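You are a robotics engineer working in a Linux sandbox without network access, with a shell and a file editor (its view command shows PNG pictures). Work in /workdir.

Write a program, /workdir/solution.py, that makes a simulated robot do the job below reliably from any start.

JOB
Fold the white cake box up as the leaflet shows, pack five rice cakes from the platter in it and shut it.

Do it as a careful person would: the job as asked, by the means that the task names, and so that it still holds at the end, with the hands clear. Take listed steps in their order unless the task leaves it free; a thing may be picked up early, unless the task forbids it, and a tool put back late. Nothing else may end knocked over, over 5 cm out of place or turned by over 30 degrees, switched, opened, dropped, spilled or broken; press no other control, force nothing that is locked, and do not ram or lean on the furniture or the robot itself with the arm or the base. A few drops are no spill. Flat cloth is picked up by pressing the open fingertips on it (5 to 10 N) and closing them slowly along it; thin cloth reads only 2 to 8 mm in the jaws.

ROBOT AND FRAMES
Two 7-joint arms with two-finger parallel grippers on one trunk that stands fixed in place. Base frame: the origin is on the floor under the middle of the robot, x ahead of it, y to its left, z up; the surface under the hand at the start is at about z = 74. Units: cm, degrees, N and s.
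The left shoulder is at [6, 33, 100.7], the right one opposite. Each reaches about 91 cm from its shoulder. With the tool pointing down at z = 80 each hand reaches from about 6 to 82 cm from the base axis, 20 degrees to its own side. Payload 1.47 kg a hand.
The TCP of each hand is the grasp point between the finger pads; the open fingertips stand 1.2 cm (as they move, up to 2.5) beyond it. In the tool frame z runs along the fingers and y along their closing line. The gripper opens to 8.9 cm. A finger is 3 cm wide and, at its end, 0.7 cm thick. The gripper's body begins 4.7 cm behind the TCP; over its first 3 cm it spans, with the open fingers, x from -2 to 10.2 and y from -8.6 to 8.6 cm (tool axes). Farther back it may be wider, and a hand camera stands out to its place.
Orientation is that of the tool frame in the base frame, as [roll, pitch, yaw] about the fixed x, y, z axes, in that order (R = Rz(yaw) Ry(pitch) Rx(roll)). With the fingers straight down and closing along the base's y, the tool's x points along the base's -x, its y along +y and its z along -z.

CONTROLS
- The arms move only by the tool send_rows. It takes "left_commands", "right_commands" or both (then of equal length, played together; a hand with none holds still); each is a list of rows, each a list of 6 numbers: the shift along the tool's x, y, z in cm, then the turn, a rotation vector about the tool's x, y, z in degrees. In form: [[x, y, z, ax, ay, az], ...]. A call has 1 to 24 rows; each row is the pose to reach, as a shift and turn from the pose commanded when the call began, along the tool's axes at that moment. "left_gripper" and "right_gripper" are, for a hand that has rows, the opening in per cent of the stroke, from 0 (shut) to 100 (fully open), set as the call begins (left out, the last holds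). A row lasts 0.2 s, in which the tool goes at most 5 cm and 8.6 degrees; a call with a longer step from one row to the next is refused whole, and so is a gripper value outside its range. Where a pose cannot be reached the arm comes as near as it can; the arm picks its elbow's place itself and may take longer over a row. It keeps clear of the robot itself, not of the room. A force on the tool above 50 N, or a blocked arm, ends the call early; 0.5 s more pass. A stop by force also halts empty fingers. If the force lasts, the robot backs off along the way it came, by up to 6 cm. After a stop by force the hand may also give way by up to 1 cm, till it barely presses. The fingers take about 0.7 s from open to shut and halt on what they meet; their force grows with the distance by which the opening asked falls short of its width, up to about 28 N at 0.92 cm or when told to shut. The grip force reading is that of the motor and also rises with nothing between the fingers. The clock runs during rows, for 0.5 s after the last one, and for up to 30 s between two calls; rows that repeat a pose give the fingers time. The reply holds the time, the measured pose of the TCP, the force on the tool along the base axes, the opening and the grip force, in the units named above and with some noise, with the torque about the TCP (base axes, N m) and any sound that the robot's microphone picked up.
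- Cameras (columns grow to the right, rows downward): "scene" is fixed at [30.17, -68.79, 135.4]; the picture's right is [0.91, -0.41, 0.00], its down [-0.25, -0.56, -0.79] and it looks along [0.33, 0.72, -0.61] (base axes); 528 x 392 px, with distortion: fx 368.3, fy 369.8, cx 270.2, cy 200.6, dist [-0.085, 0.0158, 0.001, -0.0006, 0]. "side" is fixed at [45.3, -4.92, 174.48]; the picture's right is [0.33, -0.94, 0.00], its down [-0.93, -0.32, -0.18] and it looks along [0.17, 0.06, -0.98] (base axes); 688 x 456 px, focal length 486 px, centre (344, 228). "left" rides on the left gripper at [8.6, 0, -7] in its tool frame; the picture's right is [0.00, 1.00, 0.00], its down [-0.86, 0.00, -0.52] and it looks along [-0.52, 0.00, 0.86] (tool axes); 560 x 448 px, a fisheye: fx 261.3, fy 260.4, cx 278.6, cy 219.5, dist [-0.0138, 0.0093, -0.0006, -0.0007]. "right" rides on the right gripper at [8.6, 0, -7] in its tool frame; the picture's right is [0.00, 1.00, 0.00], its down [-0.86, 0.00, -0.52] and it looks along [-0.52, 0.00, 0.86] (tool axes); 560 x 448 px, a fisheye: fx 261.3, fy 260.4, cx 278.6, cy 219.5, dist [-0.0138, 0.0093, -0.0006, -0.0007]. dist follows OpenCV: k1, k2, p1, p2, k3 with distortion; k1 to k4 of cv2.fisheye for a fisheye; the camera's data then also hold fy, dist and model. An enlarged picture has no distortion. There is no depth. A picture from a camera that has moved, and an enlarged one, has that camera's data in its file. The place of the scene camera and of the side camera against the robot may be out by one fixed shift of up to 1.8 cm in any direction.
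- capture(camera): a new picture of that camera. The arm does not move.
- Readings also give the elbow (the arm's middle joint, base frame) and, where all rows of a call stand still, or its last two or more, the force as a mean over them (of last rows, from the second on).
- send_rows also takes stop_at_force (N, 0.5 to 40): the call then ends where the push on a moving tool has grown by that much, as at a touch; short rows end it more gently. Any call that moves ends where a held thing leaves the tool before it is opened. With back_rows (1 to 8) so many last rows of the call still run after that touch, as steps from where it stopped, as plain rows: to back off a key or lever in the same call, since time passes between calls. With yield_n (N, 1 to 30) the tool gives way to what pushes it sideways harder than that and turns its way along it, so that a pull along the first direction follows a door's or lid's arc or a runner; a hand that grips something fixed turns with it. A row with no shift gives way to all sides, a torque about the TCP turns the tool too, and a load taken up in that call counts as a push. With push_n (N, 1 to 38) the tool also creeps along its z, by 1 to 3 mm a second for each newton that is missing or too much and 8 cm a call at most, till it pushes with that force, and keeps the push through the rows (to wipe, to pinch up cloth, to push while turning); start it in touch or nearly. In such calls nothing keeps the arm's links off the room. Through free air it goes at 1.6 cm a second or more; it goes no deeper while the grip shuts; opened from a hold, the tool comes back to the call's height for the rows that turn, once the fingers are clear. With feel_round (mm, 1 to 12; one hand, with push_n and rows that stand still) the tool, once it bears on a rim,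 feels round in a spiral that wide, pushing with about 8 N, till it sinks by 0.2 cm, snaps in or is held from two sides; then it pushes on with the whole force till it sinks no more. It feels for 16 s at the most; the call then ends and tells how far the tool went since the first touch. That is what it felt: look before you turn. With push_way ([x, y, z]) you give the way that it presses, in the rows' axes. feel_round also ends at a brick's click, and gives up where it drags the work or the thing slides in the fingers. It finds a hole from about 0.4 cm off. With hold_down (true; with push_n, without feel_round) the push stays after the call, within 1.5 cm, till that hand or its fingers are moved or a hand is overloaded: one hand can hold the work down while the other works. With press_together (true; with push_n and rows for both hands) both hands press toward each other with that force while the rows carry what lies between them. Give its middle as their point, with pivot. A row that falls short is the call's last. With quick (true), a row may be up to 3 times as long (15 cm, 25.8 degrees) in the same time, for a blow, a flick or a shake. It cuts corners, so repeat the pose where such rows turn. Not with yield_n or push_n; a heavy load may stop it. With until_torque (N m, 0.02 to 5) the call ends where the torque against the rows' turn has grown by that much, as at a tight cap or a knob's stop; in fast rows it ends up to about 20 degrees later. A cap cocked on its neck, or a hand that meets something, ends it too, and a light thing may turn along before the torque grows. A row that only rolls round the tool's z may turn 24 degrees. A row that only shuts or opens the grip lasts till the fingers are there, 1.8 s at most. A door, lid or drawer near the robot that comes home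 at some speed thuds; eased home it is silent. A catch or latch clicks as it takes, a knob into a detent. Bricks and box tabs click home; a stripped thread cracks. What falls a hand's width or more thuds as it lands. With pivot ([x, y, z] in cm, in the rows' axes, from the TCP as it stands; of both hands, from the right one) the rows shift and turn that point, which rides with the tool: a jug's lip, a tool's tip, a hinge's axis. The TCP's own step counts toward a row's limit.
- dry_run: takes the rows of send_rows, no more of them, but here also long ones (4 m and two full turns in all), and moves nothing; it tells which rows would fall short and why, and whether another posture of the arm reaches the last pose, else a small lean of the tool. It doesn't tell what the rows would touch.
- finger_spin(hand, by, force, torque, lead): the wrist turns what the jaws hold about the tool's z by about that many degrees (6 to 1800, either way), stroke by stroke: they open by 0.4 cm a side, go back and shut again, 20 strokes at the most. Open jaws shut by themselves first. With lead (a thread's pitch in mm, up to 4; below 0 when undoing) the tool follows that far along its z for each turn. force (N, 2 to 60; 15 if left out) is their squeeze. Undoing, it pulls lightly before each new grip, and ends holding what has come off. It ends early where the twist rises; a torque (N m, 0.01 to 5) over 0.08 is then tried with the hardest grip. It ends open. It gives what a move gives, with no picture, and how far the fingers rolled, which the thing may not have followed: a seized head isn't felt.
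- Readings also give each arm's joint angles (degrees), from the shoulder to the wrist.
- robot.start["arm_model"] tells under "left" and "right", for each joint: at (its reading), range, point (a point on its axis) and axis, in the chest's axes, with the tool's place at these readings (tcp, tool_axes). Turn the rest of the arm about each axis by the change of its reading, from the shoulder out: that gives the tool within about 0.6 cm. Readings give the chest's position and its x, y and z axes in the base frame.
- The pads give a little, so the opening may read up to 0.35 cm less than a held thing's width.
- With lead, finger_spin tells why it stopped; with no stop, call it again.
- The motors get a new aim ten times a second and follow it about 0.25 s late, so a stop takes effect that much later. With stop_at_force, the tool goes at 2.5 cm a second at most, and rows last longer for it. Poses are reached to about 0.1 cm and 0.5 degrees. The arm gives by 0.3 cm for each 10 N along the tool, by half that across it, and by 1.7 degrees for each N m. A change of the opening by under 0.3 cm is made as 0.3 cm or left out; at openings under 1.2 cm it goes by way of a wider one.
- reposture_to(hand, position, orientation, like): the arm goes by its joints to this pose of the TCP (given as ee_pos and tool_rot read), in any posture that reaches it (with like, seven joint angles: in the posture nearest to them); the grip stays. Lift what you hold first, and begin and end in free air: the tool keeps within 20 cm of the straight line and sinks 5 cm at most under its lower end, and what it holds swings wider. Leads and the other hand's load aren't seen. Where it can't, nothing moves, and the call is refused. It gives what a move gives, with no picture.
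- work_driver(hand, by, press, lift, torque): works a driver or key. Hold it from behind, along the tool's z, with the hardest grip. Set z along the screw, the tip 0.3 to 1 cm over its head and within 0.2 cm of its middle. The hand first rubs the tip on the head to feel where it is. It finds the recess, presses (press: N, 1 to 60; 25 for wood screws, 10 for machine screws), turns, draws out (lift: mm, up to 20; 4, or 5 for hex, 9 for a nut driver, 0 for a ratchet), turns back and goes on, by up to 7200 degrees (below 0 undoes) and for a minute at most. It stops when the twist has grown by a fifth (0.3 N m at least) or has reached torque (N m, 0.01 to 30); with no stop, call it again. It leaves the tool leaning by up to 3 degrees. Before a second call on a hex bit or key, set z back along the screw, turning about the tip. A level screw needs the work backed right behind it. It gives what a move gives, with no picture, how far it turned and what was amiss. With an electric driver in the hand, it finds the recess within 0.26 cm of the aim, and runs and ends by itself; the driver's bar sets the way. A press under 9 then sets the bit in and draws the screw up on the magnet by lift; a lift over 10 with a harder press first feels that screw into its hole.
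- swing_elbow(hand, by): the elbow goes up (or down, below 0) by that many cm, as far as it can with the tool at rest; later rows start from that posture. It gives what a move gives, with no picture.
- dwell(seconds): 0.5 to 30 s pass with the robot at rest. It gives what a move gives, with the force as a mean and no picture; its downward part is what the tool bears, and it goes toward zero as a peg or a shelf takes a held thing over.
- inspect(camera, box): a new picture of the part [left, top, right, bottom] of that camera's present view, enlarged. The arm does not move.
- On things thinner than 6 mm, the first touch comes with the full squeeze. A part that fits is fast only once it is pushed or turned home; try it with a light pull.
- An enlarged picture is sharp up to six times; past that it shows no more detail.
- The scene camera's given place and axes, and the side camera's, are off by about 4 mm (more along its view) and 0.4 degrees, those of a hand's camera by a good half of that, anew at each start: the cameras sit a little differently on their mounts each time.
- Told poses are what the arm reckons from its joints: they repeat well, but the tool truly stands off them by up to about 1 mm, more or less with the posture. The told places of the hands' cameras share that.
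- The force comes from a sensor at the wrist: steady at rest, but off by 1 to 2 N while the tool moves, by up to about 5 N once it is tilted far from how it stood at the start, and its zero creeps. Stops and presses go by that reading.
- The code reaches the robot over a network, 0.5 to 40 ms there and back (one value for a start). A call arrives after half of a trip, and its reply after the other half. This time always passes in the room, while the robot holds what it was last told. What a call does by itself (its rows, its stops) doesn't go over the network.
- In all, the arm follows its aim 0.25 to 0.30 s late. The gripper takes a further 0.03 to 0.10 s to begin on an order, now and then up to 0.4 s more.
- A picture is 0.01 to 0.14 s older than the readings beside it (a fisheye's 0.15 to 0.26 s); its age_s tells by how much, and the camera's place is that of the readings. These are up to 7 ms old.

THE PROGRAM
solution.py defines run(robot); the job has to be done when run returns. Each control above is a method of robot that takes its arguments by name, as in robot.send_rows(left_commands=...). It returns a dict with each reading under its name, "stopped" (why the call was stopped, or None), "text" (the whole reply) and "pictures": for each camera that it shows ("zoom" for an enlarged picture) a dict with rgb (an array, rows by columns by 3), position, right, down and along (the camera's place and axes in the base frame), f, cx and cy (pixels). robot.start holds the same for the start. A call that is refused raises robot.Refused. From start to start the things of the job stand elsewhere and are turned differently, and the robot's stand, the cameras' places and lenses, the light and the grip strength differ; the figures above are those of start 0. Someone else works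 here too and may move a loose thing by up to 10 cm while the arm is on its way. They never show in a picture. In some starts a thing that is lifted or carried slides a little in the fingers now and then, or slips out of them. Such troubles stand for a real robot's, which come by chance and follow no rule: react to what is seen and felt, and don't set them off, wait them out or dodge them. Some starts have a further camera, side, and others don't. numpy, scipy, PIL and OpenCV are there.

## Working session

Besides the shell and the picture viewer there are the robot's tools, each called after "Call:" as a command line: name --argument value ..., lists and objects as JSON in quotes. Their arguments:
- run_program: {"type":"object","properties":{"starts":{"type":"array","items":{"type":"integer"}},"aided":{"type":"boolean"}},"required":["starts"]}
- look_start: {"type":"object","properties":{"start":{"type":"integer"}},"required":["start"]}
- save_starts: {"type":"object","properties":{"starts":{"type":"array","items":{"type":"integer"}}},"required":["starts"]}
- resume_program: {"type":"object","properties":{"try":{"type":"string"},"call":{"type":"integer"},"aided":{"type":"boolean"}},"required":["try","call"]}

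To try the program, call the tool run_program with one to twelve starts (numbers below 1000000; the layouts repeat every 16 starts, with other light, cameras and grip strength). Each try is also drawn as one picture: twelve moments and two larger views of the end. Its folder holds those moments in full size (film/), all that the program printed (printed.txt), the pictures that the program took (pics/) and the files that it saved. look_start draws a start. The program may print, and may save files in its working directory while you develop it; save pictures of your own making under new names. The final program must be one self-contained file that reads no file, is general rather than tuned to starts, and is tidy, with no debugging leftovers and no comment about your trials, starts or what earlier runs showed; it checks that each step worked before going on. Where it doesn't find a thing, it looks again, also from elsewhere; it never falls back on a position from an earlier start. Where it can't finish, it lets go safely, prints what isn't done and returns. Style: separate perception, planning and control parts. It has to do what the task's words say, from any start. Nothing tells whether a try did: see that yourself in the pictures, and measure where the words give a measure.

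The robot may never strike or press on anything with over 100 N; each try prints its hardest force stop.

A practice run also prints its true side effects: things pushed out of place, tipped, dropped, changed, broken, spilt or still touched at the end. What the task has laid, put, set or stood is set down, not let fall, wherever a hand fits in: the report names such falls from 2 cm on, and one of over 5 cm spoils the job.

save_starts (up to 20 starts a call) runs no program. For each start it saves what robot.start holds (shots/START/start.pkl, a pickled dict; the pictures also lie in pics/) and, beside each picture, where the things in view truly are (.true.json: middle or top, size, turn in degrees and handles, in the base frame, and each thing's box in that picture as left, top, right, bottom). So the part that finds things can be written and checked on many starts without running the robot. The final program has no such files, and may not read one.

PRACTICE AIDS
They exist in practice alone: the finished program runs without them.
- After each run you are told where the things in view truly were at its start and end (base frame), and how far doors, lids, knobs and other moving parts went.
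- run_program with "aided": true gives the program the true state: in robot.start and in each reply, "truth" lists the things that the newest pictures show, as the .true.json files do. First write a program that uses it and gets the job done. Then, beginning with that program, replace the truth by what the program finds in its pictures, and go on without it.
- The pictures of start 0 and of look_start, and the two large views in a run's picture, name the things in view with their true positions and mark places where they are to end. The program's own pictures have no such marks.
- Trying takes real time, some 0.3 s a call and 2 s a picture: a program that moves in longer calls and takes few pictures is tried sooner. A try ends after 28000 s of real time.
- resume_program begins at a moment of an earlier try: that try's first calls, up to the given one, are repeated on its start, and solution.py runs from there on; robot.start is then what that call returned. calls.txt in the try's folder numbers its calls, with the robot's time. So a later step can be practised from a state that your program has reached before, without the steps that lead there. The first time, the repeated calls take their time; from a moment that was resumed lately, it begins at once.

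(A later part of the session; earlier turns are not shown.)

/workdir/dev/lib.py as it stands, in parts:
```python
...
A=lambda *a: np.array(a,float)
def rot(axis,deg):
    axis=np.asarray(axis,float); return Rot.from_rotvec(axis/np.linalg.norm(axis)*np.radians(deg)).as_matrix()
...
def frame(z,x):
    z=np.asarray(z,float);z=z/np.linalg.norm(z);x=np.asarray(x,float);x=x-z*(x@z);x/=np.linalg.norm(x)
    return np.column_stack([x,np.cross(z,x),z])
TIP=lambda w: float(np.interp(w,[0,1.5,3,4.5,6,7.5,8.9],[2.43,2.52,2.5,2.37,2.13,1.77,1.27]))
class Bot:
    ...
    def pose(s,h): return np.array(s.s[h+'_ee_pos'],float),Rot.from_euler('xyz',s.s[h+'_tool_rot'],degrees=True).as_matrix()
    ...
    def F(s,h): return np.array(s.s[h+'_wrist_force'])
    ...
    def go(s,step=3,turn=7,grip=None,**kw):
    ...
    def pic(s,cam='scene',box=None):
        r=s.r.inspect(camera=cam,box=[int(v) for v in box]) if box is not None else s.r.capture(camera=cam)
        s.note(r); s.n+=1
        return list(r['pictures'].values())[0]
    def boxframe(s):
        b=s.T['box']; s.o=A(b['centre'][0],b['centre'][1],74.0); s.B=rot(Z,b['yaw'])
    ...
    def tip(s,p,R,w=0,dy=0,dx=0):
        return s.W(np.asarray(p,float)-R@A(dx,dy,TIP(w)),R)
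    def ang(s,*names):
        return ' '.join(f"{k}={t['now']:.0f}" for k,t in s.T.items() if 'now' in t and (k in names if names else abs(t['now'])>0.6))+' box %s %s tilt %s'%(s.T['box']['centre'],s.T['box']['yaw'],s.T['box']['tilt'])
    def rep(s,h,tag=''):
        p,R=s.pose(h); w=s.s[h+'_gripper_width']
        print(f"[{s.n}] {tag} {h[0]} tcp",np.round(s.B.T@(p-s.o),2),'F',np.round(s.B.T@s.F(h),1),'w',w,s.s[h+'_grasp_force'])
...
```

Call:
run_program --starts '[2]' --aided true

```text
start 2: the program ran to its end; ended at 18 s after 14 calls; force stops 0; side effects: cake box is still touched; picture: runs/008_start2/film.png
truly, at the start (base frame, cm): white cake box middle [42.6, 0.2, 74.1], turned -85.0 degrees; rice cake middle [50.0, 35.7, 76.1], turned 47.0 degrees; white cake box inside top [42.7, 0.2, 74.3], turned -85.0 degrees; rice cake middle [42.2, 33.6, 76.1], turned 114.0 degrees; rice cake middle [54.5, 29.0, 76.1], turned -20.0 degrees; rice cake middle [41.8, 25.5, 76.1], turned -179.0 degrees; rice cake middle [49.4, 22.6, 76.1], turned -112.0 degrees; white cake box back wall middle [53.1, 1.1, 74.1], turned to 0.0 degrees (shut 90.0, open 0.0); white cake box right side middle [43.5, -10.9, 74.1], turned to -0.0 degrees (shut 90.0, open 0.0); white cake box right back ear middle [54.0, -9.9, 74.1], turned to 0.0 degrees (shut 90.0, open 0.0); white cake box left side middle [41.6, 11.2, 74.1], turned to -0.0 degrees (shut 90.0, open 0.0); white cake box front wall middle [32.0, -0.8, 74.1], turned to -0.0 degrees (shut 90.0, open 0.0); white cake box left back ear middle [52.1, 12.1, 74.1], turned to 0.0 degrees (shut 90.0, open 0.0); white cake box wall top middle [29.3, -1.0, 74.1], turned to -0.0 degrees (shut 90.0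, open 0.0); white cake box right front ear middle [32.8, -11.8, 74.1], turned to -0.0 degrees (shut 90.0, open 0.0); white cake box lid middle [63.1, 2.0, 74.1], turned to 0.0 degrees (shut 90.0, open 0.0)
truly, at the end (base frame, cm): white cake box middle [42.6, 0.2, 74.1], turned -85.0 degrees; rice cake middle [50.0, 35.7, 76.1], turned 47.0 degrees; white cake box inside top [42.8, 0.2, 74.3], turned -85.0 degrees; rice cake middle [42.2, 33.6, 76.1], turned 114.0 degrees; rice cake middle [54.5, 29.0, 76.1], turned -20.0 degrees; rice cake middle [41.8, 25.5, 76.1], turned -179.0 degrees; rice cake middle [49.4, 22.6, 76.1], turned -112.0 degrees; white cake box right side middle [43.6, -10.9, 74.1], turned to -0.0 degrees (shut 90.0, open 0.0); white cake box left side middle [41.6, 11.2, 74.1], turned to 0.0 degrees (shut 90.0, open 0.0); white cake box back wall middle [53.1, 1.1, 74.1], turned to 0.0 degrees (shut 90.0, open 0.0); white cake box right back ear middle [54.0, -9.9, 74.2], turned to 0.1 degrees (shut 90.0, open 0.0); white cake box right front ear middle [32.9, -11.8, 74.2], turned to 0.0 degrees (shut 90.0, open 0.0); white cake box front wall middle [32.1, -0.8, 74.2], turned to 0.0 degrees (shut 90.0, open 0.0); white cake box left back ear middle [52.1, 12.1, 74.1], turned to 0.0 degrees (shut 90.0, open 0.0); white cake box left front ear middle [30.9, 10.2, 74.2], turned to 0.0 degrees (shut 90.0, open 0.0); white cake box wall top middle [29.3, -1.0, 74.2], turned to -0.0 degrees (shut 90.0, open 0.0)
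truly, parts that move: white cake box back wall turns from 90 (shut) to 0 (open) degrees: 0 at the start, 0 to 0 on the way, 0 at the end; white cake box right side turns from 90 (shut) to 0 (open) degrees: -0 at the start, -0 to 0.3 on the way, -0 at the end; white cake box right back ear turns from 90 (shut) to 0 (open) degrees: 0 at the start, 0 to 0.1 on the way, 0.1 at the end; white cake box left side turns from 90 (shut) to 0 (open) degrees: -0 at the start, -0 to -0 on the way, 0 at the end; white cake box front wall turns from 90 (shut) to 0 (open) degrees: -0 at the start, -0 to -0 on the way, 0 at the end; white cake box left back ear turns from 90 (shut) to 0 (open) degrees: 0 at the start, 0 to 0 on the way, 0 at the end; white cake box wall top turns from 90 (shut) to 0 (open) degrees: -0 at the start, -0 to -0 on the way, -0 at the end; white cake box right front ear turns from 90 (shut) to 0 (open) degrees: -0 at the start, -0 to -0 on the way, 0 at the end
[3] hold l tcp [-4.03  0.07  2.72] F [-1.9 -3.3 15.5] w 0.0 21.9
[4]  r tcp [15.01 -0.08  2.51] F [-0.  -0.3  0.2] w 0.0 22.4
[5] edge r tcp [14.18  0.    2.6 ] F [-0.  -0.1  0.3] w 0.0 22.4
[5]  l tcp [-4.02  0.08  2.72] F [-1.8 -3.2 15.4] w 0.0 21.6
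 box [42.6, 0.2, 74.1] -85.0 tilt 0
[6] edge r tcp [14.04 -0.05  2.57] F [-0.1 -0.1  0.5] w 0.0 22.9
[6]  l tcp [-4.02  0.08  2.72] F [-1.7 -3.  15.1] w 0.0 22.1
 box [42.6, 0.2, 74.1] -85.0 tilt 0
[7] edge r tcp [13.87  0.03  2.69] F [ 2.  -0.6  3.7] w 0.0 22.5
[7]  l tcp [-4.02  0.08  2.72] F [-1.9 -2.9 15.3] w 0.0 22.0
 box [42.6, 0.2, 74.1] -85.0 tilt 0
[8] edge r tcp [13.76  0.04  2.68] F [ 2.2 -0.3  4.1] w 0.0 22.7
[8]  l tcp [-4.02  0.08  2.72] F [-1.9 -3.  15. ] w 0.0 22.5
 box [42.6, 0.2, 74.1] -85.0 tilt 0
[9]  r tcp [13.61 -0.1   2.74] F [-0.  -0.1  0.2] w 0.0 23.2
 box [42.6, 0.2, 74.1] -85.0 tilt 0
[10]  r tcp [13.52 -0.05  3.06] F [-0.1 -0.2  0.1] w 0.0 22.3
 box [42.6, 0.2, 74.1] -85.0 tilt 0
[11]  r tcp [13.57 -0.1   3.44] F [-0.  -0.1  0.2] w 0.0 22.8
 box [42.6, 0.2, 74.1] -85.0 tilt 0
[12]  r tcp [13.33 -0.06  3.97] F [-0.2 -0.3  0.2] w 0.0 22.8
 box [42.6, 0.2, 74.1] -85.0 tilt 0
[13]  r tcp [13.12 -0.08  4.42] F [-0.  -0.3  0.1] w 0.0 22.9
 box [42.6, 0.2, 74.1] -85.0 tilt 0
 box [42.6, 0.2, 74.1] -85.0 tilt 0
```

```bash
cd /workdir && cat > dev/e1.py <<'E'
def run(robot):
    b=Bot(robot); b.boxframe()
    D=frame(-Z,-Y)   # camera toward front; tool y = -box x
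    print(D)
    Rr=rot(Y,5)@D; w=6
    sg=np.sign(Rr[0,1])
    P=lambda x,z:b.tip(A(x,0,z),Rr,w=w,dy=sg*w/2)
    b.go(left=[b.tip(A(-5,0,12),D)],right=[P(15,10)],grip={'left':0,'right':w})
    b.go(left=[b.tip(A(-5,0,.5),D)],right=[P(15,1)])
    b.go(left=[b.cmd['left']]*6,push_n=15,hold_down=True); b.rep('left','hold')
    b.go(right=[P(14.2,.05)],step=.3); b.rep('right')
    for x in (13.6,13.45,13.3,13.15):
        b.go(right=[P(x,.03)],step=.1); b.rep('right','edge');  print(b.ang())
    b.go(right=[P(x-4.8+np.sqrt(4.8**2-z*z),z) for z in (.1,.3,.6,1,1.5,2)],step=.2); b.rep('right'); print(b.ang())
    b.pic('right');print(b.ang())
E
dev/mk dev/e1.py
```

```text
(no output)
```

Call:
run_program --starts '[2]' --aided true

```text
start 2: the program ran to its end; ended at 16 s after 10 calls; force stops 0; side effects: cake box is still touched; picture: runs/009_start2/film.png
truly, at the start (base frame, cm): white cake box middle [42.6, 0.2, 74.1], turned -85.0 degrees; rice cake middle [50.0, 35.7, 76.1], turned 47.0 degrees; white cake box inside top [42.7, 0.2, 74.3], turned -85.0 degrees; rice cake middle [42.2, 33.6, 76.1], turned 114.0 degrees; rice cake middle [54.5, 29.0, 76.1], turned -20.0 degrees; rice cake middle [41.8, 25.5, 76.1], turned -179.0 degrees; rice cake middle [49.4, 22.6, 76.1], turned -112.0 degrees; white cake box back wall middle [53.1, 1.1, 74.1], turned to 0.0 degrees (shut 90.0, open 0.0); white cake box right side middle [43.5, -10.9, 74.1], turned to -0.0 degrees (shut 90.0, open 0.0); white cake box right back ear middle [54.0, -9.9, 74.1], turned to 0.0 degrees (shut 90.0, open 0.0); white cake box left side middle [41.6, 11.2, 74.1], turned to -0.0 degrees (shut 90.0, open 0.0); white cake box front wall middle [32.0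, -0.8, 74.1], turned to -0.0 degrees (shut 90.0, open 0.0); white cake box left back ear middle [52.1, 12.1, 74.1], turned to 0.0 degrees (shut 90.0, open 0.0); white cake box wall top middle [29.3, -1.0, 74.1], turned to -0.0 degrees (shut 90.0, open 0.0); white cake box right front ear middle [32.8, -11.8, 74.1], turned to -0.0 degrees (shut 90.0, open 0.0); white cake box lid middle [63.1, 2.0, 74.1], turned to 0.0 degrees (shut 90.0, open 0.0)
truly, at the end (base frame, cm): white cake box middle [42.6, 0.2, 74.1], turned -85.0 degrees; rice cake middle [50.0, 35.7, 76.1], turned 47.0 degrees; white cake box inside top [42.8, 0.2, 74.3], turned -85.0 degrees; rice cake middle [42.2, 33.6, 76.1], turned 114.0 degrees; rice cake middle [54.5, 29.0, 76.1], turned -20.0 degrees; rice cake middle [41.8, 25.5, 76.1], turned -179.0 degrees; rice cake middle [49.4, 22.6, 76.1], turned -112.0 degrees; white cake box right side middle [43.6, -10.9, 74.2], turned to -0.0 degrees (shut 90.0, open 0.0); white cake box left side middle [41.7, 11.2, 74.1], turned to 0.0 degrees (shut 90.0, open 0.0); white cake box right back ear middle [54.1, -9.9, 74.1], turned to 0.0 degrees (shut 90.0, open 0.0); white cake box right front ear middle [32.9, -11.8, 74.2], turned to -0.0 degrees (shut 90.0, open 0.0); white cake box back wall middle [53.2, 1.1, 74.1], turned to 0.0 degrees (shut 90.0, open 0.0); white cake box front wall middle [32.1, -0.8, 74.2], turned to 0.0 degrees (shut 90.0, open 0.0); white cake box left back ear middle [52.2, 12.1, 74.2], turned to 0.0 degrees (shut 90.0, open 0.0); white cake box left front ear middle [31.0, 10.2, 74.2], turned to 0.0 degrees (shut 90.0, open 0.0); white cake box wall top middle [29.4, -1.0, 74.2], turned to -0.0 degrees (shut 90.0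, open 0.0)
truly, parts that move: white cake box back wall turns from 90 (shut) to 0 (open) degrees: 0 at the start, 0 to 0 on the way, 0 at the end; white cake box right side turns from 90 (shut) to 0 (open) degrees: -0 at the start, -0 to 0.1 on the way, -0 at the end; white cake box right back ear turns from 90 (shut) to 0 (open) degrees: 0 at the start, 0 to 0 on the way, 0 at the end; white cake box left side turns from 90 (shut) to 0 (open) degrees: -0 at the start, -0 to -0 on the way, 0 at the end; white cake box front wall turns from 90 (shut) to 0 (open) degrees: -0 at the start, -0 to -0 on the way, 0 at the end; white cake box left back ear turns from 90 (shut) to 0 (open) degrees: 0 at the start, 0 to 0 on the way, 0 at the end; white cake box wall top turns from 90 (shut) to 0 (open) degrees: -0 at the start, -0 to -0 on the way, -0 at the end; white cake box right front ear turns from 90 (shut) to 0 (open) degrees: -0 at the start, -0 to -0 on the way, -0 at the end
[[ 0. -1. -0.]
 [-1.  0. -0.]
 [ 0.  0. -1.]]
[3] hold l tcp [-4.99  0.04  2.69] F [-2.4 -5.7 15. ] w 0.0 21.9
[4]  r tcp [11.41 -0.07  2.42] F [-0.1 -0.1  0.3] w 6.0 0.1
[5] edge r tcp [10.78 -0.05  2.4 ] F [-0.  -0.2  0.2] w 6.0 0.0
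 box [42.6, 0.1, 74.1] -85.0 tilt 0
[6] edge r tcp [10.65 -0.09  2.43] F [ 0.1 -0.3  0.2] w 6.0 0.1
 box [42.6, 0.1, 74.1] -85.0 tilt 0
[7] edge r tcp [10.61 -0.1   2.42] F [ 2.2 -0.1  0. ] w 6.03 0.8
 box [42.6, 0.1, 74.1] -85.0 tilt 0
[8] edge r tcp [10.56 -0.06  2.39] F [ 4.4 -0.7  0.7] w 6.09 2.5
 box [42.6, 0.1, 74.1] -85.0 tilt 0
[9]  r tcp [ 9.88 -0.07  4.43] F [-0.3 -0.2  0.1] w 6.0 0.1
 box [42.6, 0.2, 74.1] -85.0 tilt 0
 box [42.6, 0.2, 74.1] -85.0 tilt 0
```

```bash
cd /workdir && cat > dev/e1.py <<'E'
def run(robot):
    b=Bot(robot); b.boxframe()
    D=frame(-Z,-Y)   # camera toward front; tool y = -box x
    for k,(tilt,x) in enumerate(((5,13.0),(5,12.7),(15,12.9))):
        Rr=rot(Y,tilt)@D; w=6
        sg=np.sign(Rr[0,1])
        P=lambda x,z:b.tip(A(x,0,z),Rr,w=w,dy=sg*w/2)
        if k==0:
            b.go(left=[b.tip(A(-5,0,12),D)],right=[P(15,10)],grip={'left':0,'right':w})
            b.go(left=[b.tip(A(-5,0,.5),D)],right=[P(15,1)])
            b.go(left=[b.cmd['left']]*6,push_n=25,hold_down=True); b.rep('left','hold')
        z=.6*np.sin(np.radians(tilt))-.03
        b.go(right=[P(15,2),P(14.2,z)],step=.5); b.rep('right')
        b.go(right=[P(13.6,z),P(x,z),P(x,z),P(x,.3),P(x,.6)],step=.2); b.rep('right'); print(b.ang())
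        b.go(right=[P(x-4.8+np.sqrt(4.8**2-z*z),z) for z in (1,1.5,2)],step=.2); b.rep('right'); print(b.ang())
        b.pic('right');print(b.ang())
        if b.T['right side']['now']>5: break
E
dev/mk dev/e1.py
```

```text
(no output)
```

Call:
run_program --starts '[2]' --aided true

```text
start 2: the program ran to its end; ended at 22 s after 11 calls; force stops 0; side effects: cake box is still touched; cake box right side is still touched; picture: runs/010_start2/film.png
truly, at the start (base frame, cm): white cake box middle [42.6, 0.2, 74.1], turned -85.0 degrees; rice cake middle [50.0, 35.7, 76.1], turned 47.0 degrees; white cake box inside top [42.7, 0.2, 74.3], turned -85.0 degrees; rice cake middle [42.2, 33.6, 76.1], turned 114.0 degrees; rice cake middle [54.5, 29.0, 76.1], turned -20.0 degrees; rice cake middle [41.8, 25.5, 76.1], turned -179.0 degrees; rice cake middle [49.4, 22.6, 76.1], turned -112.0 degrees; white cake box back wall middle [53.1, 1.1, 74.1], turned to 0.0 degrees (shut 90.0, open 0.0); white cake box right side middle [43.5, -10.9, 74.1], turned to -0.0 degrees (shut 90.0, open 0.0); white cake box right back ear middle [54.0, -9.9, 74.1], turned to 0.0 degrees (shut 90.0, open 0.0); white cake box left side middle [41.6, 11.2, 74.1], turned to -0.0 degrees (shut 90.0, open 0.0); white cake box front wall middle [32.0, -0.8, 74.1], turned to -0.0 degrees (shut 90.0, open 0.0); white cake box left back ear middle [52.1, 12.1, 74.1], turned to 0.0 degrees (shut 90.0, open 0.0); white cake box wall top middle [29.3, -1.0, 74.1], turned to -0.0 degrees (shut 90.0, open 0.0); white cake box right front ear middle [32.8, -11.8, 74.1], turned to -0.0 degrees (shut 90.0, open 0.0); white cake box lid middle [63.1, 2.0, 74.1],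 turned to 0.0 degrees (shut 90.0, open 0.0)
truly, at the end (base frame, cm): white cake box middle [42.7, 0.2, 74.1], turned -85.0 degrees; rice cake middle [50.0, 35.7, 76.1], turned 47.0 degrees; white cake box inside top [42.8, 0.2, 74.3], turned -85.0 degrees; rice cake middle [42.2, 33.6, 76.1], turned 114.0 degrees; rice cake middle [54.5, 29.0, 76.1], turned -20.0 degrees; rice cake middle [41.8, 25.5, 76.1], turned -179.0 degrees; rice cake middle [49.4, 22.6, 76.1], turned -112.0 degrees; white cake box right side middle [43.6, -10.7, 75.1], turned to 22.9 degrees (shut 90.0, open 0.0); white cake box left side middle [41.7, 11.2, 74.1], turned to 0.1 degrees (shut 90.0, open 0.0); white cake box right back ear middle [54.1, -9.7, 75.1], turned to 0.1 degrees (shut 90.0, open 0.0); white cake box right front ear middle [32.9, -11.6, 75.1], turned to 0.0 degrees (shut 90.0, open 0.0); white cake box back wall middle [53.2, 1.1, 74.1], turned to 0.1 degrees (shut 90.0, open 0.0); white cake box front wall middle [32.1, -0.8, 74.2], turned to 0.0 degrees (shut 90.0, open 0.0); white cake box left back ear middle [52.2, 12.1, 74.1], turned to 0.1 degrees (shut 90.0, open 0.0); white cake box left front ear middle [31.0, 10.2, 74.2], turned to 0.0 degrees (shut 90.0, open 0.0); white cake box wall top middle [29.4, -1.0, 74.2], turned to -0.0 degrees (shut 90.0, open 0.0)
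truly, parts that move: white cake box back wall turns from 90 (shut) to 0 (open) degrees: 0 at the start, 0 to 0.1 on the way, 0.1 at the end; white cake box right side turns from 90 (shut) to 0 (open) degrees: -0 at the start, -0 to 22.9 on the way, 22.9 at the end; white cake box right back ear turns from 90 (shut) to 0 (open) degrees: 0 at the start, 0 to 0.1 on the way, 0.1 at the end; white cake box left side turns from 90 (shut) to 0 (open) degrees: -0 at the start, -0 to 0.1 on the way, 0.1 at the end; white cake box front wall turns from 90 (shut) to 0 (open) degrees: -0 at the start, -0 to -0 on the way, 0 at the end; white cake box left back ear turns from 90 (shut) to 0 (open) degrees: 0 at the start, 0 to 0.1 on the way, 0.1 at the end; white cake box wall top turns from 90 (shut) to 0 (open) degrees: -0 at the start, -0 to -0 on the way, -0 at the end; white cake box right front ear turns from 90 (shut) to 0 (open) degrees: -0 at the start, -0 to -0 on the way, 0 at the end
[3] hold l tcp [-4.97  0.05  2.68] F [-4.  -9.3 24.5] w 0.0 21.9
[4]  r tcp [11.4  -0.08  2.41] F [-0.3  0.2  0.7] w 6.0 0.1
[5]  r tcp [10.21 -0.01  2.99] F [-0.  -0.1  0.2] w 6.0 0.0
 box [42.6, 0.1, 74.1] -85.0 tilt 0
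[6]  r tcp [ 9.77 -0.08  4.39] F [-0.  -0.1  0.3] w 6.0 0.1
 box [42.6, 0.1, 74.1] -85.0 tilt 0
 box [42.6, 0.1, 74.1] -85.0 tilt 0
[8]  r tcp [11.36 -0.03  2.48] F [-0.2 -0.3  0.3] w 6.0 0.1
[9]  r tcp [10.48 -0.    2.84] F [ 9.9  0.2 -0.6] w 6.15 5.0
right side=6 box [42.7, 0.1, 74.1] -85.0 tilt 0
[10]  r tcp [10.08  0.01  4.2 ] F [10.2  0.5 -0.6] w 6.15 5.0
right side=23 box [42.7, 0.2, 74.1] -85.0 tilt 0
right side=23 box [42.7, 0.2, 74.1] -85.0 tilt 0
```

```bash
cd /workdir && cat > dev/e1.py <<'E'
def run(robot):
    b=Bot(robot); b.boxframe()
    D=frame(-Z,-Y)   # camera toward front; tool y = -box x
    Rr=rot(Y,5)@D; w=6; x=12.7
    sg=np.sign(Rr[0,1])
    P=lambda x,z,R=Rr:b.tip(A(x,0,z),R,w=w,dy=sg*w/2)
    DL=rot(Y,-20)@D
    b.go(left=[b.tip(A(-6,0,12),DL)],right=[P(15,10)],grip={'left':0,'right':w})
    b.go(left=[b.tip(A(-6,0,.7),DL)],right=[P(15,1)])
    b.go(left=[b.cmd['left']]*6,push_n=25,hold_down=True,push_way=list(DL.T@-Z)); b.rep('left','hold')
    z=.02
    b.go(right=[P(15,2),P(14.2,z)],step=.5)
    b.go(right=[P(13.6,z),P(x,z),P(x,z),P(x,.3),P(x,.6)]+[P(x-4.8+np.sqrt(4.8**2-z*z),z) for z in (1,1.5,2)],step=.2); b.rep('right'); print(b.ang())
    b.pic('right')
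    def st(x,z,tag=''):
        b.go(right=[P(x,z)],step=.6); b.go(right=[P(x,z)]*3); b.rep('right',tag); print('     ',b.ang('right side'))
    st(12,2);st(11.5,2);st(14,2,'rel');st(11,2.5);st(10,3);st(9,3.5);st(14,3,'rel');st(8,3.6);st(7,3.4);st(13,3.5,'rel');robot.dwell(seconds=20);st(13,3.5,'rel');st(6,2.8);st(5,2);st(12,3.5,'rel')
    b.pic('right');print(b.ang())
E
dev/mk dev/e1.py
```

```text
(no output)
```

Call:
run_program --starts '[2]' --aided true

```text
start 2: the program ran to its end; ended at 73 s after 36 calls; force stops 0; side effects: cake box is still touched; picture: runs/011_start2/film.png
truly, at the start (base frame, cm): white cake box middle [42.6, 0.2, 74.1], turned -85.0 degrees; rice cake middle [50.0, 35.7, 76.1], turned 47.0 degrees; white cake box inside top [42.7, 0.2, 74.3], turned -85.0 degrees; rice cake middle [42.2, 33.6, 76.1], turned 114.0 degrees; rice cake middle [54.5, 29.0, 76.1], turned -20.0 degrees; rice cake middle [41.8, 25.5, 76.1], turned -179.0 degrees; rice cake middle [49.4, 22.6, 76.1], turned -112.0 degrees; white cake box back wall middle [53.1, 1.1, 74.1], turned to 0.0 degrees (shut 90.0, open 0.0); white cake box right side middle [43.5, -10.9, 74.1], turned to -0.0 degrees (shut 90.0, open 0.0); white cake box right back ear middle [54.0, -9.9, 74.1], turned to 0.0 degrees (shut 90.0, open 0.0); white cake box left side middle [41.6, 11.2, 74.1], turned to -0.0 degrees (shut 90.0, open 0.0); white cake box front wall middle [32.0, -0.8, 74.1], turned to -0.0 degrees (shut 90.0, open 0.0); white cake box left back ear middle [52.1, 12.1, 74.1], turned to 0.0 degrees (shut 90.0, open 0.0); white cake box wall top middle [29.3, -1.0, 74.1], turned to -0.0 degrees (shut 90.0, open 0.0); white cake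 box right front ear middle [32.8, -11.8, 74.1], turned to -0.0 degrees (shut 90.0, open 0.0); white cake box lid middle [63.1, 2.0, 74.1], turned to 0.0 degrees (shut 90.0, open 0.0)
truly, at the end (base frame, cm): white cake box middle [42.8, 0.1, 74.1], turned -85.0 degrees; rice cake middle [50.0, 35.7, 76.1], turned 47.0 degrees; white cake box inside top [42.9, 0.1, 74.3], turned -85.0 degrees; rice cake middle [42.2, 33.6, 76.1], turned 114.0 degrees; rice cake middle [54.5, 29.0, 76.1], turned -20.0 degrees; rice cake middle [41.8, 25.5, 76.1], turned -179.0 degrees; rice cake middle [49.4, 22.6, 76.1], turned -112.0 degrees; white cake box left side middle [41.8, 11.1, 74.2], turned to 0.1 degrees (shut 90.0, open 0.0); white cake box right side middle [43.7, -10.9, 74.3], turned to 2.9 degrees (shut 90.0, open 0.0); white cake box left back ear middle [52.3, 12.0, 74.2], turned to 0.1 degrees (shut 90.0, open 0.0); white cake box left front ear middle [31.1, 10.2, 74.2], turned to 0.0 degrees (shut 90.0, open 0.0); white cake box right front ear middle [33.0, -11.9, 74.3], turned to -0.0 degrees (shut 90.0, open 0.0); white cake box right back ear middle [54.2, -10.0, 74.3], turned to 0.0 degrees (shut 90.0, open 0.0); white cake box back wall middle [53.3, 1.0, 74.2], turned to 0.1 degrees (shut 90.0, open 0.0); white cake box front wall middle [32.2, -0.8, 74.2], turned to 0.0 degrees (shut 90.0, open 0.0); white cake box wall top middle [29.5, -1.1, 74.2], turned to -0.0 degrees (shut 90.0, open 0.0)
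truly, parts that move: white cake box back wall turns from 90 (shut) to 0 (open) degrees: 0 at the start, 0 to 0.1 on the way, 0.1 at the end; white cake box right side turns from 90 (shut) to 0 (open) degrees: -0 at the start, -0 to 2.9 on the way, 2.9 at the end; white cake box right back ear turns from 90 (shut) to 0 (open) degrees: 0 at the start, 0 to 0 on the way, 0 at the end; white cake box left side turns from 90 (shut) to 0 (open) degrees: -0 at the start, -0 to 0.1 on the way, 0.1 at the end; white cake box front wall turns from 90 (shut) to 0 (open) degrees: -0 at the start, -0 to -0 on the way, 0 at the end; white cake box left back ear turns from 90 (shut) to 0 (open) degrees: 0 at the start, 0 to 0.1 on the way, 0.1 at the end; white cake box wall top turns from 90 (shut) to 0 (open) degrees: -0 at the start, -0 to -0 on the way, -0 at the end; white cake box right front ear turns from 90 (shut) to 0 (open) degrees: -0 at the start, -0 to -0 on the way, -0 at the end
[3] hold l tcp [-6.88  0.07  2.6 ] F [-4.3 -7.1 25.1] w 0.0 22.5
[5]  r tcp [9.55 0.01 4.37] F [ 0.4 -0.1  0.1] w 6.0 0.0
right side=3 box [42.6, 0.2, 74.1] -85.0 tilt 0
[8]  r tcp [ 9.16 -0.03  4.42] F [-0.  -0.1  0.2] w 6.0 0.0
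      right side=3 box [42.6, 0.1, 74.1] -85.0 tilt 0
[10]  r tcp [ 8.71 -0.04  4.39] F [-0.1 -0.2  0.3] w 6.0 0.0
      right side=3 box [42.6, 0.1, 74.1] -85.0 tilt 0
[12] rel r tcp [11.2  -0.1   4.41] F [-0.3 -0.1  0.3] w 6.0 0.1
      right side=3 box [42.6, 0.1, 74.1] -85.0 tilt 0
[14]  r tcp [ 8.22 -0.08  4.89] F [-0.1 -0.2  0.2] w 6.0 0.1
      right side=3 box [42.6, 0.1, 74.1] -85.0 tilt 0
[16]  r tcp [ 7.21 -0.09  5.39] F [-0.1 -0.1  0.1] w 6.0 0.1
      right side=3 box [42.7, 0.1, 74.1] -85.0 tilt 0
[18]  r tcp [ 6.25 -0.04  5.94] F [ 0.1 -0.2  0.1] w 6.0 0.1
      right side=3 box [42.7, 0.1, 74.1] -85.0 tilt 0
[20] rel r tcp [11.18 -0.06  5.4 ] F [-0.  -0.1  0. ] w 6.0 0.0
      right side=3 box [42.7, 0.1, 74.1] -85.0 tilt 0
[22]  r tcp [ 5.22 -0.04  5.95] F [-0.  -0.1  0.1] w 6.0 0.0
      right side=3 box [42.7, 0.1, 74.1] -85.0 tilt 0
[24]  r tcp [ 4.2  -0.1   5.75] F [ 0.1 -0.2  0.1] w 6.0 0.0
      right side=3 box [42.7, 0.1, 74.1] -85.0 tilt 0
[26] rel r tcp [10.2  -0.07  5.9 ] F [-0.2 -0.2  0.1] w 6.0 0.0
      right side=3 box [42.7, 0.1, 74.1] -85.0 tilt 0
[28] rel r tcp [10.2  -0.06  5.9 ] F [ 0.2 -0.1  0.1] w 6.0 0.1
      right side=3 box [42.7, 0.1, 74.1] -85.0 tilt 0
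[30]  r tcp [ 3.26 -0.04  5.18] F [ 0.1 -0.2  0. ] w 6.0 0.0
      right side=3 box [42.7, 0.1, 74.1] -85.0 tilt 0
[32]  r tcp [2.39 0.08 4.55] F [ 6.6 -1.9  5.4] w 6.0 0.0
      right side=3 box [42.7, 0.1, 74.1] -85.0 tilt 0
[34] rel r tcp [ 9.2  -0.    5.89] F [ 0.2 -0.1  0.1] w 6.0 0.0
      right side=3 box [42.8, 0.1, 74.1] -85.0 tilt 0
right side=3 box [42.8, 0.1, 74.1] -85.0 tilt 0
```

```bash
cd /workdir && cat > dev/e1.py <<'E'
def run(robot):
    b=Bot(robot); b.boxframe()
    D=frame(-Z,-Y)   # camera toward front; tool y = -box x
    Rr=rot(Y,4.5)@D; w=6; x=12.7
    sg=np.sign(Rr[0,1])
    P=lambda x,z,R=Rr:b.tip(A(x,0,z),R,w=w,dy=sg*w/2)
    DL=rot(Y,-25)@D
    b.go(left=[b.tip(A(-6,0,12),DL)],right=[P(15,10)],grip={'left':0,'right':w})
    b.go(left=[b.tip(A(-6,0,.7),DL)],right=[P(15,1)])
    b.go(left=[b.cmd['left']]*6,push_n=25,hold_down=True,push_way=list(DL.T@-Z)); b.rep('left','hold')
    z=-.1
    b.go(right=[P(15,2),P(14.2,z)],step=.5); b.rep('right')
    b.go(right=[P(13.6,z),P(x,z),P(x,z),P(x,.3),P(x,.6)]+[P(x-4.8+np.sqrt(4.8**2-z*z),z) for z in (1,1.5,2)],step=.2); b.rep('right'); print(b.ang())
    b.pic('right')
    if b.T['right side']['now']<10: return
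    def st(x,z,tag=''):
        b.go(right=[P(x,z)]*3,step=.6); print(tag,x,z,np.round(b.B.T@b.F('right'),1),b.ang('right side'))
    st(12.8,2);st(12,2);st(11.5,2);st(14,2,'rel');st(11,2.5);st(10,3);st(9,3.5);st(14,3,'rel');st(8,3.6);st(7,3.4);st(13,3.5,'rel');robot.dwell(seconds=20);st(13,3.5,'rel');st(6,2.8);st(5.5,2.2);st(12,3.5,'rel')
    b.pic('right');print(b.ang())
E
dev/mk dev/e1.py
```

```text
(no output)
```

Call:
run_program --starts '[2]' --aided true

```text
start 2: the program ran to its end; ended at 14 s after 6 calls; force stops 0; side effects: cake box is still touched; picture: runs/012_start2/film.png
truly, at the start (base frame, cm): white cake box middle [42.6, 0.2, 74.1], turned -85.0 degrees; rice cake middle [50.0, 35.7, 76.1], turned 47.0 degrees; white cake box inside top [42.7, 0.2, 74.3], turned -85.0 degrees; rice cake middle [42.2, 33.6, 76.1], turned 114.0 degrees; rice cake middle [54.5, 29.0, 76.1], turned -20.0 degrees; rice cake middle [41.8, 25.5, 76.1], turned -179.0 degrees; rice cake middle [49.4, 22.6, 76.1], turned -112.0 degrees; white cake box back wall middle [53.1, 1.1, 74.1], turned to 0.0 degrees (shut 90.0, open 0.0); white cake box right side middle [43.5, -10.9, 74.1], turned to -0.0 degrees (shut 90.0, open 0.0); white cake box right back ear middle [54.0, -9.9, 74.1], turned to 0.0 degrees (shut 90.0, open 0.0); white cake box left side middle [41.6, 11.2, 74.1], turned to -0.0 degrees (shut 90.0, open 0.0); white cake box front wall middle [32.0, -0.8, 74.1], turned to -0.0 degrees (shut 90.0, open 0.0); white cake box left back ear middle [52.1, 12.1, 74.1], turned to 0.0 degrees (shut 90.0, open 0.0); white cake box wall top middle [29.3, -1.0, 74.1], turned to -0.0 degrees (shut 90.0, open 0.0); white cake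 box right front ear middle [32.8, -11.8, 74.1], turned to -0.0 degrees (shut 90.0, open 0.0); white cake box lid middle [63.1, 2.0, 74.1], turned to 0.0 degrees (shut 90.0, open 0.0)
truly, at the end (base frame, cm): white cake box middle [42.6, 0.1, 74.1], turned -85.0 degrees; rice cake middle [50.0, 35.7, 76.1], turned 47.0 degrees; white cake box inside top [42.8, 0.2, 74.3], turned -85.0 degrees; rice cake middle [42.2, 33.6, 76.1], turned 114.0 degrees; rice cake middle [54.5, 29.0, 76.1], turned -20.0 degrees; rice cake middle [41.8, 25.5, 76.1], turned -179.0 degrees; rice cake middle [49.4, 22.6, 76.1], turned -112.0 degrees; white cake box right side middle [43.6, -10.9, 74.2], turned to 2.1 degrees (shut 90.0, open 0.0); white cake box left side middle [41.7, 11.2, 74.2], turned to 0.1 degrees (shut 90.0, open 0.0); white cake box left back ear middle [52.2, 12.1, 74.2], turned to 0.1 degrees (shut 90.0, open 0.0); white cake box right back ear middle [54.1, -10.0, 74.2], turned to 0.0 degrees (shut 90.0, open 0.0); white cake box right front ear middle [32.9, -11.8, 74.2], turned to -0.0 degrees (shut 90.0, open 0.0); white cake box left front ear middle [31.0, 10.2, 74.2], turned to 0.0 degrees (shut 90.0, open 0.0); white cake box back wall middle [53.2, 1.1, 74.1], turned to 0.1 degrees (shut 90.0, open 0.0); white cake box front wall middle [32.1, -0.8, 74.2], turned to 0.0 degrees (shut 90.0, open 0.0); white cake box wall top middle [29.4, -1.0, 74.2], turned to -0.0 degrees (shut 90.0, open 0.0)
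truly, parts that move: white cake box back wall turns from 90 (shut) to 0 (open) degrees: 0 at the start, 0 to 0.1 on the way, 0.1 at the end; white cake box right side turns from 90 (shut) to 0 (open) degrees: -0 at the start, -0 to 2.1 on the way, 2.1 at the end; white cake box right back ear turns from 90 (shut) to 0 (open) degrees: 0 at the start, 0 to 0 on the way, 0 at the end; white cake box left side turns from 90 (shut) to 0 (open) degrees: -0 at the start, -0 to 0.1 on the way, 0.1 at the end; white cake box front wall turns from 90 (shut) to 0 (open) degrees: -0 at the start, -0 to -0 on the way, 0 at the end; white cake box left back ear turns from 90 (shut) to 0 (open) degrees: 0 at the start, 0 to 0.1 on the way, 0.1 at the end; white cake box wall top turns from 90 (shut) to 0 (open) degrees: -0 at the start, -0 to -0 on the way, -0 at the end; white cake box right front ear turns from 90 (shut) to 0 (open) degrees: -0 at the start, -0 to -0 on the way, -0 at the end
[3] hold l tcp [-7.02  0.05  2.52] F [-4.1 -9.2 24.7] w 0.0 22.9
[4]  r tcp [11.34 -0.08  2.36] F [-0.2 -0.3  1.9] w 6.0 0.3
[5]  r tcp [ 9.48 -0.04  4.31] F [-0.8 -0.4 -0.2] w 6.0 0.0
right side=2 box [42.6, 0.1, 74.1] -85.0 tilt 0
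```

```bash
cd /workdir && cat > dev/e1.py <<'E'
def run(robot):
    b=Bot(robot); b.boxframe()
    D=frame(-Z,-Y)   # camera toward front; tool y = -box x
    Rr=rot(Y,4.5)@D; w=6; x=12.7
    sg=np.sign(Rr[0,1])
    P=lambda x,z,R=Rr:b.tip(A(x,0,z),R,w=w,dy=sg*w/2)
    DL=rot(Y,-25)@D
    b.go(left=[b.tip(A(-6,0,12),DL)],right=[P(15,10)],grip={'left':0,'right':w})
    b.go(left=[b.tip(A(-6,0,.7),DL)],right=[P(15,1)])
    b.go(left=[b.cmd['left']]*6,push_n=25,hold_down=True,push_way=list(DL.T@-Z)); b.rep('left','hold')
    z=-.1
    b.go(right=[P(15,2),P(14.2,z)],step=.5); b.rep('right')
    def st(x,z,tag=''):
        b.go(right=[P(x,z)]*2,step=.3); p,R=b.pose('right'); ww=b.s['right_gripper_width']
        print(tag,x,z,np.round(b.B.T@(p+R@A(0,sg*ww/2,TIP(w))-b.o),2),np.round(b.B.T@b.F('right'),1),b.T['right side']['now'])
    for z in (-.1,0,.1,.2,.3,.4,.5,.6,.8,1): st(x,z)
    b.pic('right')
    if b.T['right side']['now']<10: return
    st(12.6,2);st(12,2);st(11.5,2);st(14,2,'rel');st(11,2.5);st(10,3);st(9,3.5);st(14,3,'rel');st(8,3.6);st(7,3.4);st(13,3.5,'rel');robot.dwell(seconds=20);st(13,3.5,'rel');st(6,2.8);st(5.5,2.2);st(12,3.5,'rel')
    b.pic('right');print(b.ang())
E
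dev/mk dev/e1.py
```

```text
(no output)
```

Call:
run_program --starts '[2]' --aided true

```text
start 2: the program ran to its end; ended at 19 s after 15 calls; force stops 0; side effects: cake box is still touched; cake box right side is still touched; picture: runs/013_start2/film.png
truly, at the start (base frame, cm): white cake box middle [42.6, 0.2, 74.1], turned -85.0 degrees; rice cake middle [50.0, 35.7, 76.1], turned 47.0 degrees; white cake box inside top [42.7, 0.2, 74.3], turned -85.0 degrees; rice cake middle [42.2, 33.6, 76.1], turned 114.0 degrees; rice cake middle [54.5, 29.0, 76.1], turned -20.0 degrees; rice cake middle [41.8, 25.5, 76.1], turned -179.0 degrees; rice cake middle [49.4, 22.6, 76.1], turned -112.0 degrees; white cake box back wall middle [53.1, 1.1, 74.1], turned to 0.0 degrees (shut 90.0, open 0.0); white cake box right side middle [43.5, -10.9, 74.1], turned to -0.0 degrees (shut 90.0, open 0.0); white cake box right back ear middle [54.0, -9.9, 74.1], turned to 0.0 degrees (shut 90.0, open 0.0); white cake box left side middle [41.6, 11.2, 74.1], turned to -0.0 degrees (shut 90.0, open 0.0); white cake box front wall middle [32.0, -0.8, 74.1], turned to -0.0 degrees (shut 90.0, open 0.0); white cake box left back ear middle [52.1, 12.1, 74.1], turned to 0.0 degrees (shut 90.0, open 0.0); white cake box wall top middle [29.3, -1.0, 74.1], turned to -0.0 degrees (shut 90.0, open 0.0); white cake box right front ear middle [32.8, -11.8, 74.1], turned to -0.0 degrees (shut 90.0, open 0.0); white cake box lid middle [63.1, 2.0, 74.1], turned to 0.0 degrees (shut 90.0, open 0.0)
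truly, at the end (base frame, cm): white cake box middle [42.6, 0.2, 74.1], turned -85.0 degrees; rice cake middle [50.0, 35.7, 76.1], turned 47.0 degrees; white cake box inside top [42.8, 0.2, 74.3], turned -85.0 degrees; rice cake middle [42.2, 33.6, 76.1], turned 114.0 degrees; rice cake middle [54.5, 29.0, 76.1], turned -20.0 degrees; rice cake middle [41.8, 25.5, 76.1], turned -179.0 degrees; rice cake middle [49.4, 22.6, 76.1], turned -112.0 degrees; white cake box right side middle [43.6, -10.8, 74.6], turned to 9.9 degrees (shut 90.0, open 0.0); white cake box left side middle [41.7, 11.2, 74.1], turned to 0.1 degrees (shut 90.0, open 0.0); white cake box right back ear middle [54.0, -9.9, 74.6], turned to 0.0 degrees (shut 90.0, open 0.0); white cake box right front ear middle [32.9, -11.7, 74.6], turned to -0.0 degrees (shut 90.0, open 0.0); white cake box left back ear middle [52.1, 12.1, 74.1], turned to 0.1 degrees (shut 90.0, open 0.0); white cake box left front ear middle [31.0, 10.3, 74.2], turned to 0.0 degrees (shut 90.0, open 0.0); white cake box back wall middle [53.2, 1.1, 74.2], turned to 0.1 degrees (shut 90.0, open 0.0); white cake box front wall middle [32.1, -0.7, 74.2], turned to 0.0 degrees (shut 90.0, open 0.0); white cake box wall top middle [29.3, -1.0, 74.2], turned to -0.0 degrees (shut 90.0, open 0.0)
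truly, parts that move: white cake box back wall turns from 90 (shut) to 0 (open) degrees: 0 at the start, 0 to 0.1 on the way, 0.1 at the end; white cake box right side turns from 90 (shut) to 0 (open) degrees: -0 at the start, -0 to 9.9 on the way, 9.9 at the end; white cake box right back ear turns from 90 (shut) to 0 (open) degrees: 0 at the start, 0 to 0 on the way, 0 at the end; white cake box left side turns from 90 (shut) to 0 (open) degrees: -0 at the start, -0 to 0.1 on the way, 0.1 at the end; white cake box front wall turns from 90 (shut) to 0 (open) degrees: -0 at the start, -0 to -0 on the way, 0 at the end; white cake box left back ear turns from 90 (shut) to 0 (open) degrees: 0 at the start, 0 to 0.1 on the way, 0.1 at the end; white cake box wall top turns from 90 (shut) to 0 (open) degrees: -0 at the start, -0 to -0 on the way, -0 at the end; white cake box right front ear turns from 90 (shut) to 0 (open) degrees: -0 at the start, -0 to -0 on the way, -0 at the end
[3] hold l tcp [-7.03  0.06  2.52] F [-3.8 -6.7 24.2] w 0.0 22.9
[4]  r tcp [11.4  -0.04  2.37] F [ 0.4 -0.2  2. ] w 6.0 0.3
 12.7 -0.1 [13.42 -0.08 -0.05] [10.  -1.5  4.6] -0.0
 12.7 0 [13.42 -0.08 -0.05] [10.  -0.1  0.9] 0.0
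 12.7 0.1 [13.38 -0.08  0.04] [ 9.9  0.4 -0.4] 0.8
 12.7 0.2 [13.38 -0.07  0.09] [ 9.8  0.5 -0.4] 1.5
 12.7 0.3 [13.37 -0.09  0.15] [ 9.8  0.4 -0.5] 2.2
 12.7 0.4 [13.35 -0.06  0.24] [ 9.8  0.4 -0.5] 3.4
 12.7 0.5 [13.35 -0.07  0.32] [ 9.7  0.6 -0.6] 4.3
 12.7 0.6 [13.34 -0.09  0.48] [ 9.7  0.8 -0.7] 5.9
 12.7 0.8 [13.31 -0.09  0.56] [ 8.1 -0.2 -1.1] 7.0
 12.7 1 [13.28 -0.08  0.82] [ 7.9  0.3 -1.7] 9.9
```

```bash
cd /workdir && sed -i "s/now'\]<10: return/now']<5: return/; s/    st(12.6,2);/    st(12.7,1.3);st(12.6,1.6);st(12.6,2);st(13.5,2,'rel');/" dev/e1.py && dev/mk dev/e1.py
```

```text
(no output)
```

Call:
run_program --starts '[2]' --aided true

```text
start 2: the program ran to its end; ended at 85 s after 36 calls; force stops 0; side effects: cake box is still touched; picture: runs/014_start2/film.png
truly, at the start (base frame, cm): white cake box middle [42.6, 0.2, 74.1], turned -85.0 degrees; rice cake middle [50.0, 35.7, 76.1], turned 47.0 degrees; white cake box inside top [42.7, 0.2, 74.3], turned -85.0 degrees; rice cake middle [42.2, 33.6, 76.1], turned 114.0 degrees; rice cake middle [54.5, 29.0, 76.1], turned -20.0 degrees; rice cake middle [41.8, 25.5, 76.1], turned -179.0 degrees; rice cake middle [49.4, 22.6, 76.1], turned -112.0 degrees; white cake box back wall middle [53.1, 1.1, 74.1], turned to 0.0 degrees (shut 90.0, open 0.0); white cake box right side middle [43.5, -10.9, 74.1], turned to -0.0 degrees (shut 90.0, open 0.0); white cake box right back ear middle [54.0, -9.9, 74.1], turned to 0.0 degrees (shut 90.0, open 0.0); white cake box left side middle [41.6, 11.2, 74.1], turned to -0.0 degrees (shut 90.0, open 0.0); white cake box front wall middle [32.0, -0.8, 74.1], turned to -0.0 degrees (shut 90.0, open 0.0); white cake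 box left back ear middle [52.1, 12.1, 74.1], turned to 0.0 degrees (shut 90.0, open 0.0); white cake box wall top middle [29.3, -1.0, 74.1], turned to -0.0 degrees (shut 90.0, open 0.0); white cake box right front ear middle [32.8, -11.8, 74.1], turned to -0.0 degrees (shut 90.0, open 0.0); white cake box lid middle [63.1, 2.0, 74.1], turned to 0.0 degrees (shut 90.0, open 0.0)
truly, at the end (base frame, cm): white cake box middle [42.8, 0.1, 74.1], turned -85.0 degrees; rice cake middle [50.0, 35.7, 76.1], turned 47.0 degrees; white cake box inside top [43.0, 0.1, 74.3], turned -85.0 degrees; rice cake middle [42.2, 33.6, 76.1], turned 114.0 degrees; rice cake middle [54.5, 29.0, 76.1], turned -20.0 degrees; rice cake middle [41.8, 25.5, 76.1], turned -179.0 degrees; rice cake middle [49.4, 22.6, 76.1], turned -112.0 degrees; white cake box left side middle [41.8, 11.1, 74.2], turned to 0.1 degrees (shut 90.0, open 0.0); white cake box right side middle [43.7, -10.9, 74.2], turned to -0.0 degrees (shut 90.0, open 0.0); white cake box left back ear middle [52.3, 12.0, 74.2], turned to 0.1 degrees (shut 90.0, open 0.0); white cake box left front ear middle [31.1, 10.2, 74.2], turned to 0.0 degrees (shut 90.0, open 0.0); white cake box right front ear middle [33.0, -11.8, 74.2], turned to -0.0 degrees (shut 90.0, open 0.0); white cake box right back ear middle [54.2, -10.0, 74.2], turned to 0.0 degrees (shut 90.0, open 0.0); white cake box back wall middle [53.3, 1.0, 74.1], turned to 0.1 degrees (shut 90.0, open 0.0); white cake box front wall middle [32.3, -0.8, 74.2], turned to 0.0 degrees (shut 90.0, open 0.0); white cake box wall top middle [29.5, -1.0, 74.2], turned to -0.0 degrees (shut 90.0, open 0.0)
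truly, parts that move: white cake box back wall turns from 90 (shut) to 0 (open) degrees: 0 at the start, 0 to 0.1 on the way, 0.1 at the end; white cake box right side turns from 90 (shut) to 0 (open) degrees: -0 at the start, -0 to 9.9 on the way, -0 at the end; white cake box right back ear turns from 90 (shut) to 0 (open) degrees: 0 at the start, 0 to 0 on the way, 0 at the end; white cake box left side turns from 90 (shut) to 0 (open) degrees: -0 at the start, -0 to 0.1 on the way, 0.1 at the end; white cake box front wall turns from 90 (shut) to 0 (open) degrees: -0 at the start, -0 to -0 on the way, 0 at the end; white cake box left back ear turns from 90 (shut) to 0 (open) degrees: 0 at the start, 0 to 0.1 on the way, 0.1 at the end; white cake box wall top turns from 90 (shut) to 0 (open) degrees: -0 at the start, -0 to -0 on the way, -0 at the end; white cake box right front ear turns from 90 (shut) to 0 (open) degrees: -0 at the start, -0 to -0 on the way, -0 at the end
[3] hold l tcp [-7.02  0.05  2.52] F [-4.1 -9.2 24.7] w 0.0 22.9
[4]  r tcp [11.34 -0.08  2.36] F [-0.2 -0.3  1.9] w 6.0 0.3
 12.7 -0.1 [13.44 -0.03 -0.03] [ 9.8 -0.4  2.8] -0.0
 12.7 0 [13.41 -0.03 -0.01] [9.9 0.2 0.9] -0.0
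 12.7 0.1 [13.41 -0.05  0.03] [9.7 0.3 0.6] 0.7
 12.7 0.2 [13.42 -0.04  0.09] [ 9.7  0.5 -0.2] 1.4
 12.7 0.3 [13.4  -0.06  0.19] [ 9.6  0.6 -0.4] 2.5
 12.7 0.4 [13.39 -0.04  0.29] [ 9.6  0.5 -0.6] 3.6
 12.7 0.5 [13.37 -0.04  0.35] [ 9.6  0.6 -0.7] 4.5
 12.7 0.6 [13.35 -0.03  0.48] [ 9.4  0.7 -0.8] 6.0
 12.7 0.8 [13.33 -0.06  0.6 ] [ 9.3  0.9 -0.9] 7.4
 12.7 1 [13.31 -0.03  0.81] [ 7.9  1.6 -1.5] 9.9
 12.7 1.3 [12.72 -0.06  1.31] [-0.1 -0.3 -0.2] -0.0
 12.6 1.6 [12.64 -0.05  1.59] [ 0.1 -0.2 -0.1] -0.0
 12.6 2 [12.65 -0.04  1.99] [-0.  -0.3  0. ] -0.0
rel 13.5 2 [13.46 -0.05  2.08] [-0.1 -0.3  0.2] -0.0
 12 2 [12.03 -0.09  1.99] [-0.1 -0.2  0.2] -0.0
 11.5 2 [11.47 -0.01  2.01] [-0.  -0.1  0.1] -0.0
rel 14 2 [14.02 -0.1   1.99] [-0.  -0.2  0.1] -0.0
 11 2.5 [11.06 -0.07  2.54] [ 0.1 -0.1  0. ] -0.0
 10 3 [ 9.98 -0.05  3.03] [-0.1 -0.2  0. ] -0.0
 9 3.5 [ 8.97 -0.07  3.58] [0.  0.  0.1] -0.0
rel 14 3 [14.02 -0.06  3.  ] [-0.3 -0.1  0.2] -0.0
 8 3.6 [ 8.02 -0.03  3.63] [-0.1 -0.1  0.1] -0.0
 7 3.4 [ 7.02 -0.07  3.47] [ 0.1 -0.1  0.1] -0.0
rel 13 3.5 [13.   -0.03  3.55] [-0.  -0.3  0.4] -0.0
rel 13 3.5 [13.   -0.05  3.54] [ 0.1 -0.2  0.1] -0.0
 6 2.8 [ 6.01 -0.07  2.84] [ 0.2 -0.   0.2] -0.0
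 5.5 2.2 [ 5.46 -0.08  2.18] [ 0.3 -0.1  0.1] -0.0
rel 12 3.5 [12.04 -0.06  3.48] [ 0.1 -0.   0. ] -0.0
 box [42.8, 0.1, 74.1] -85.0 tilt 0
```

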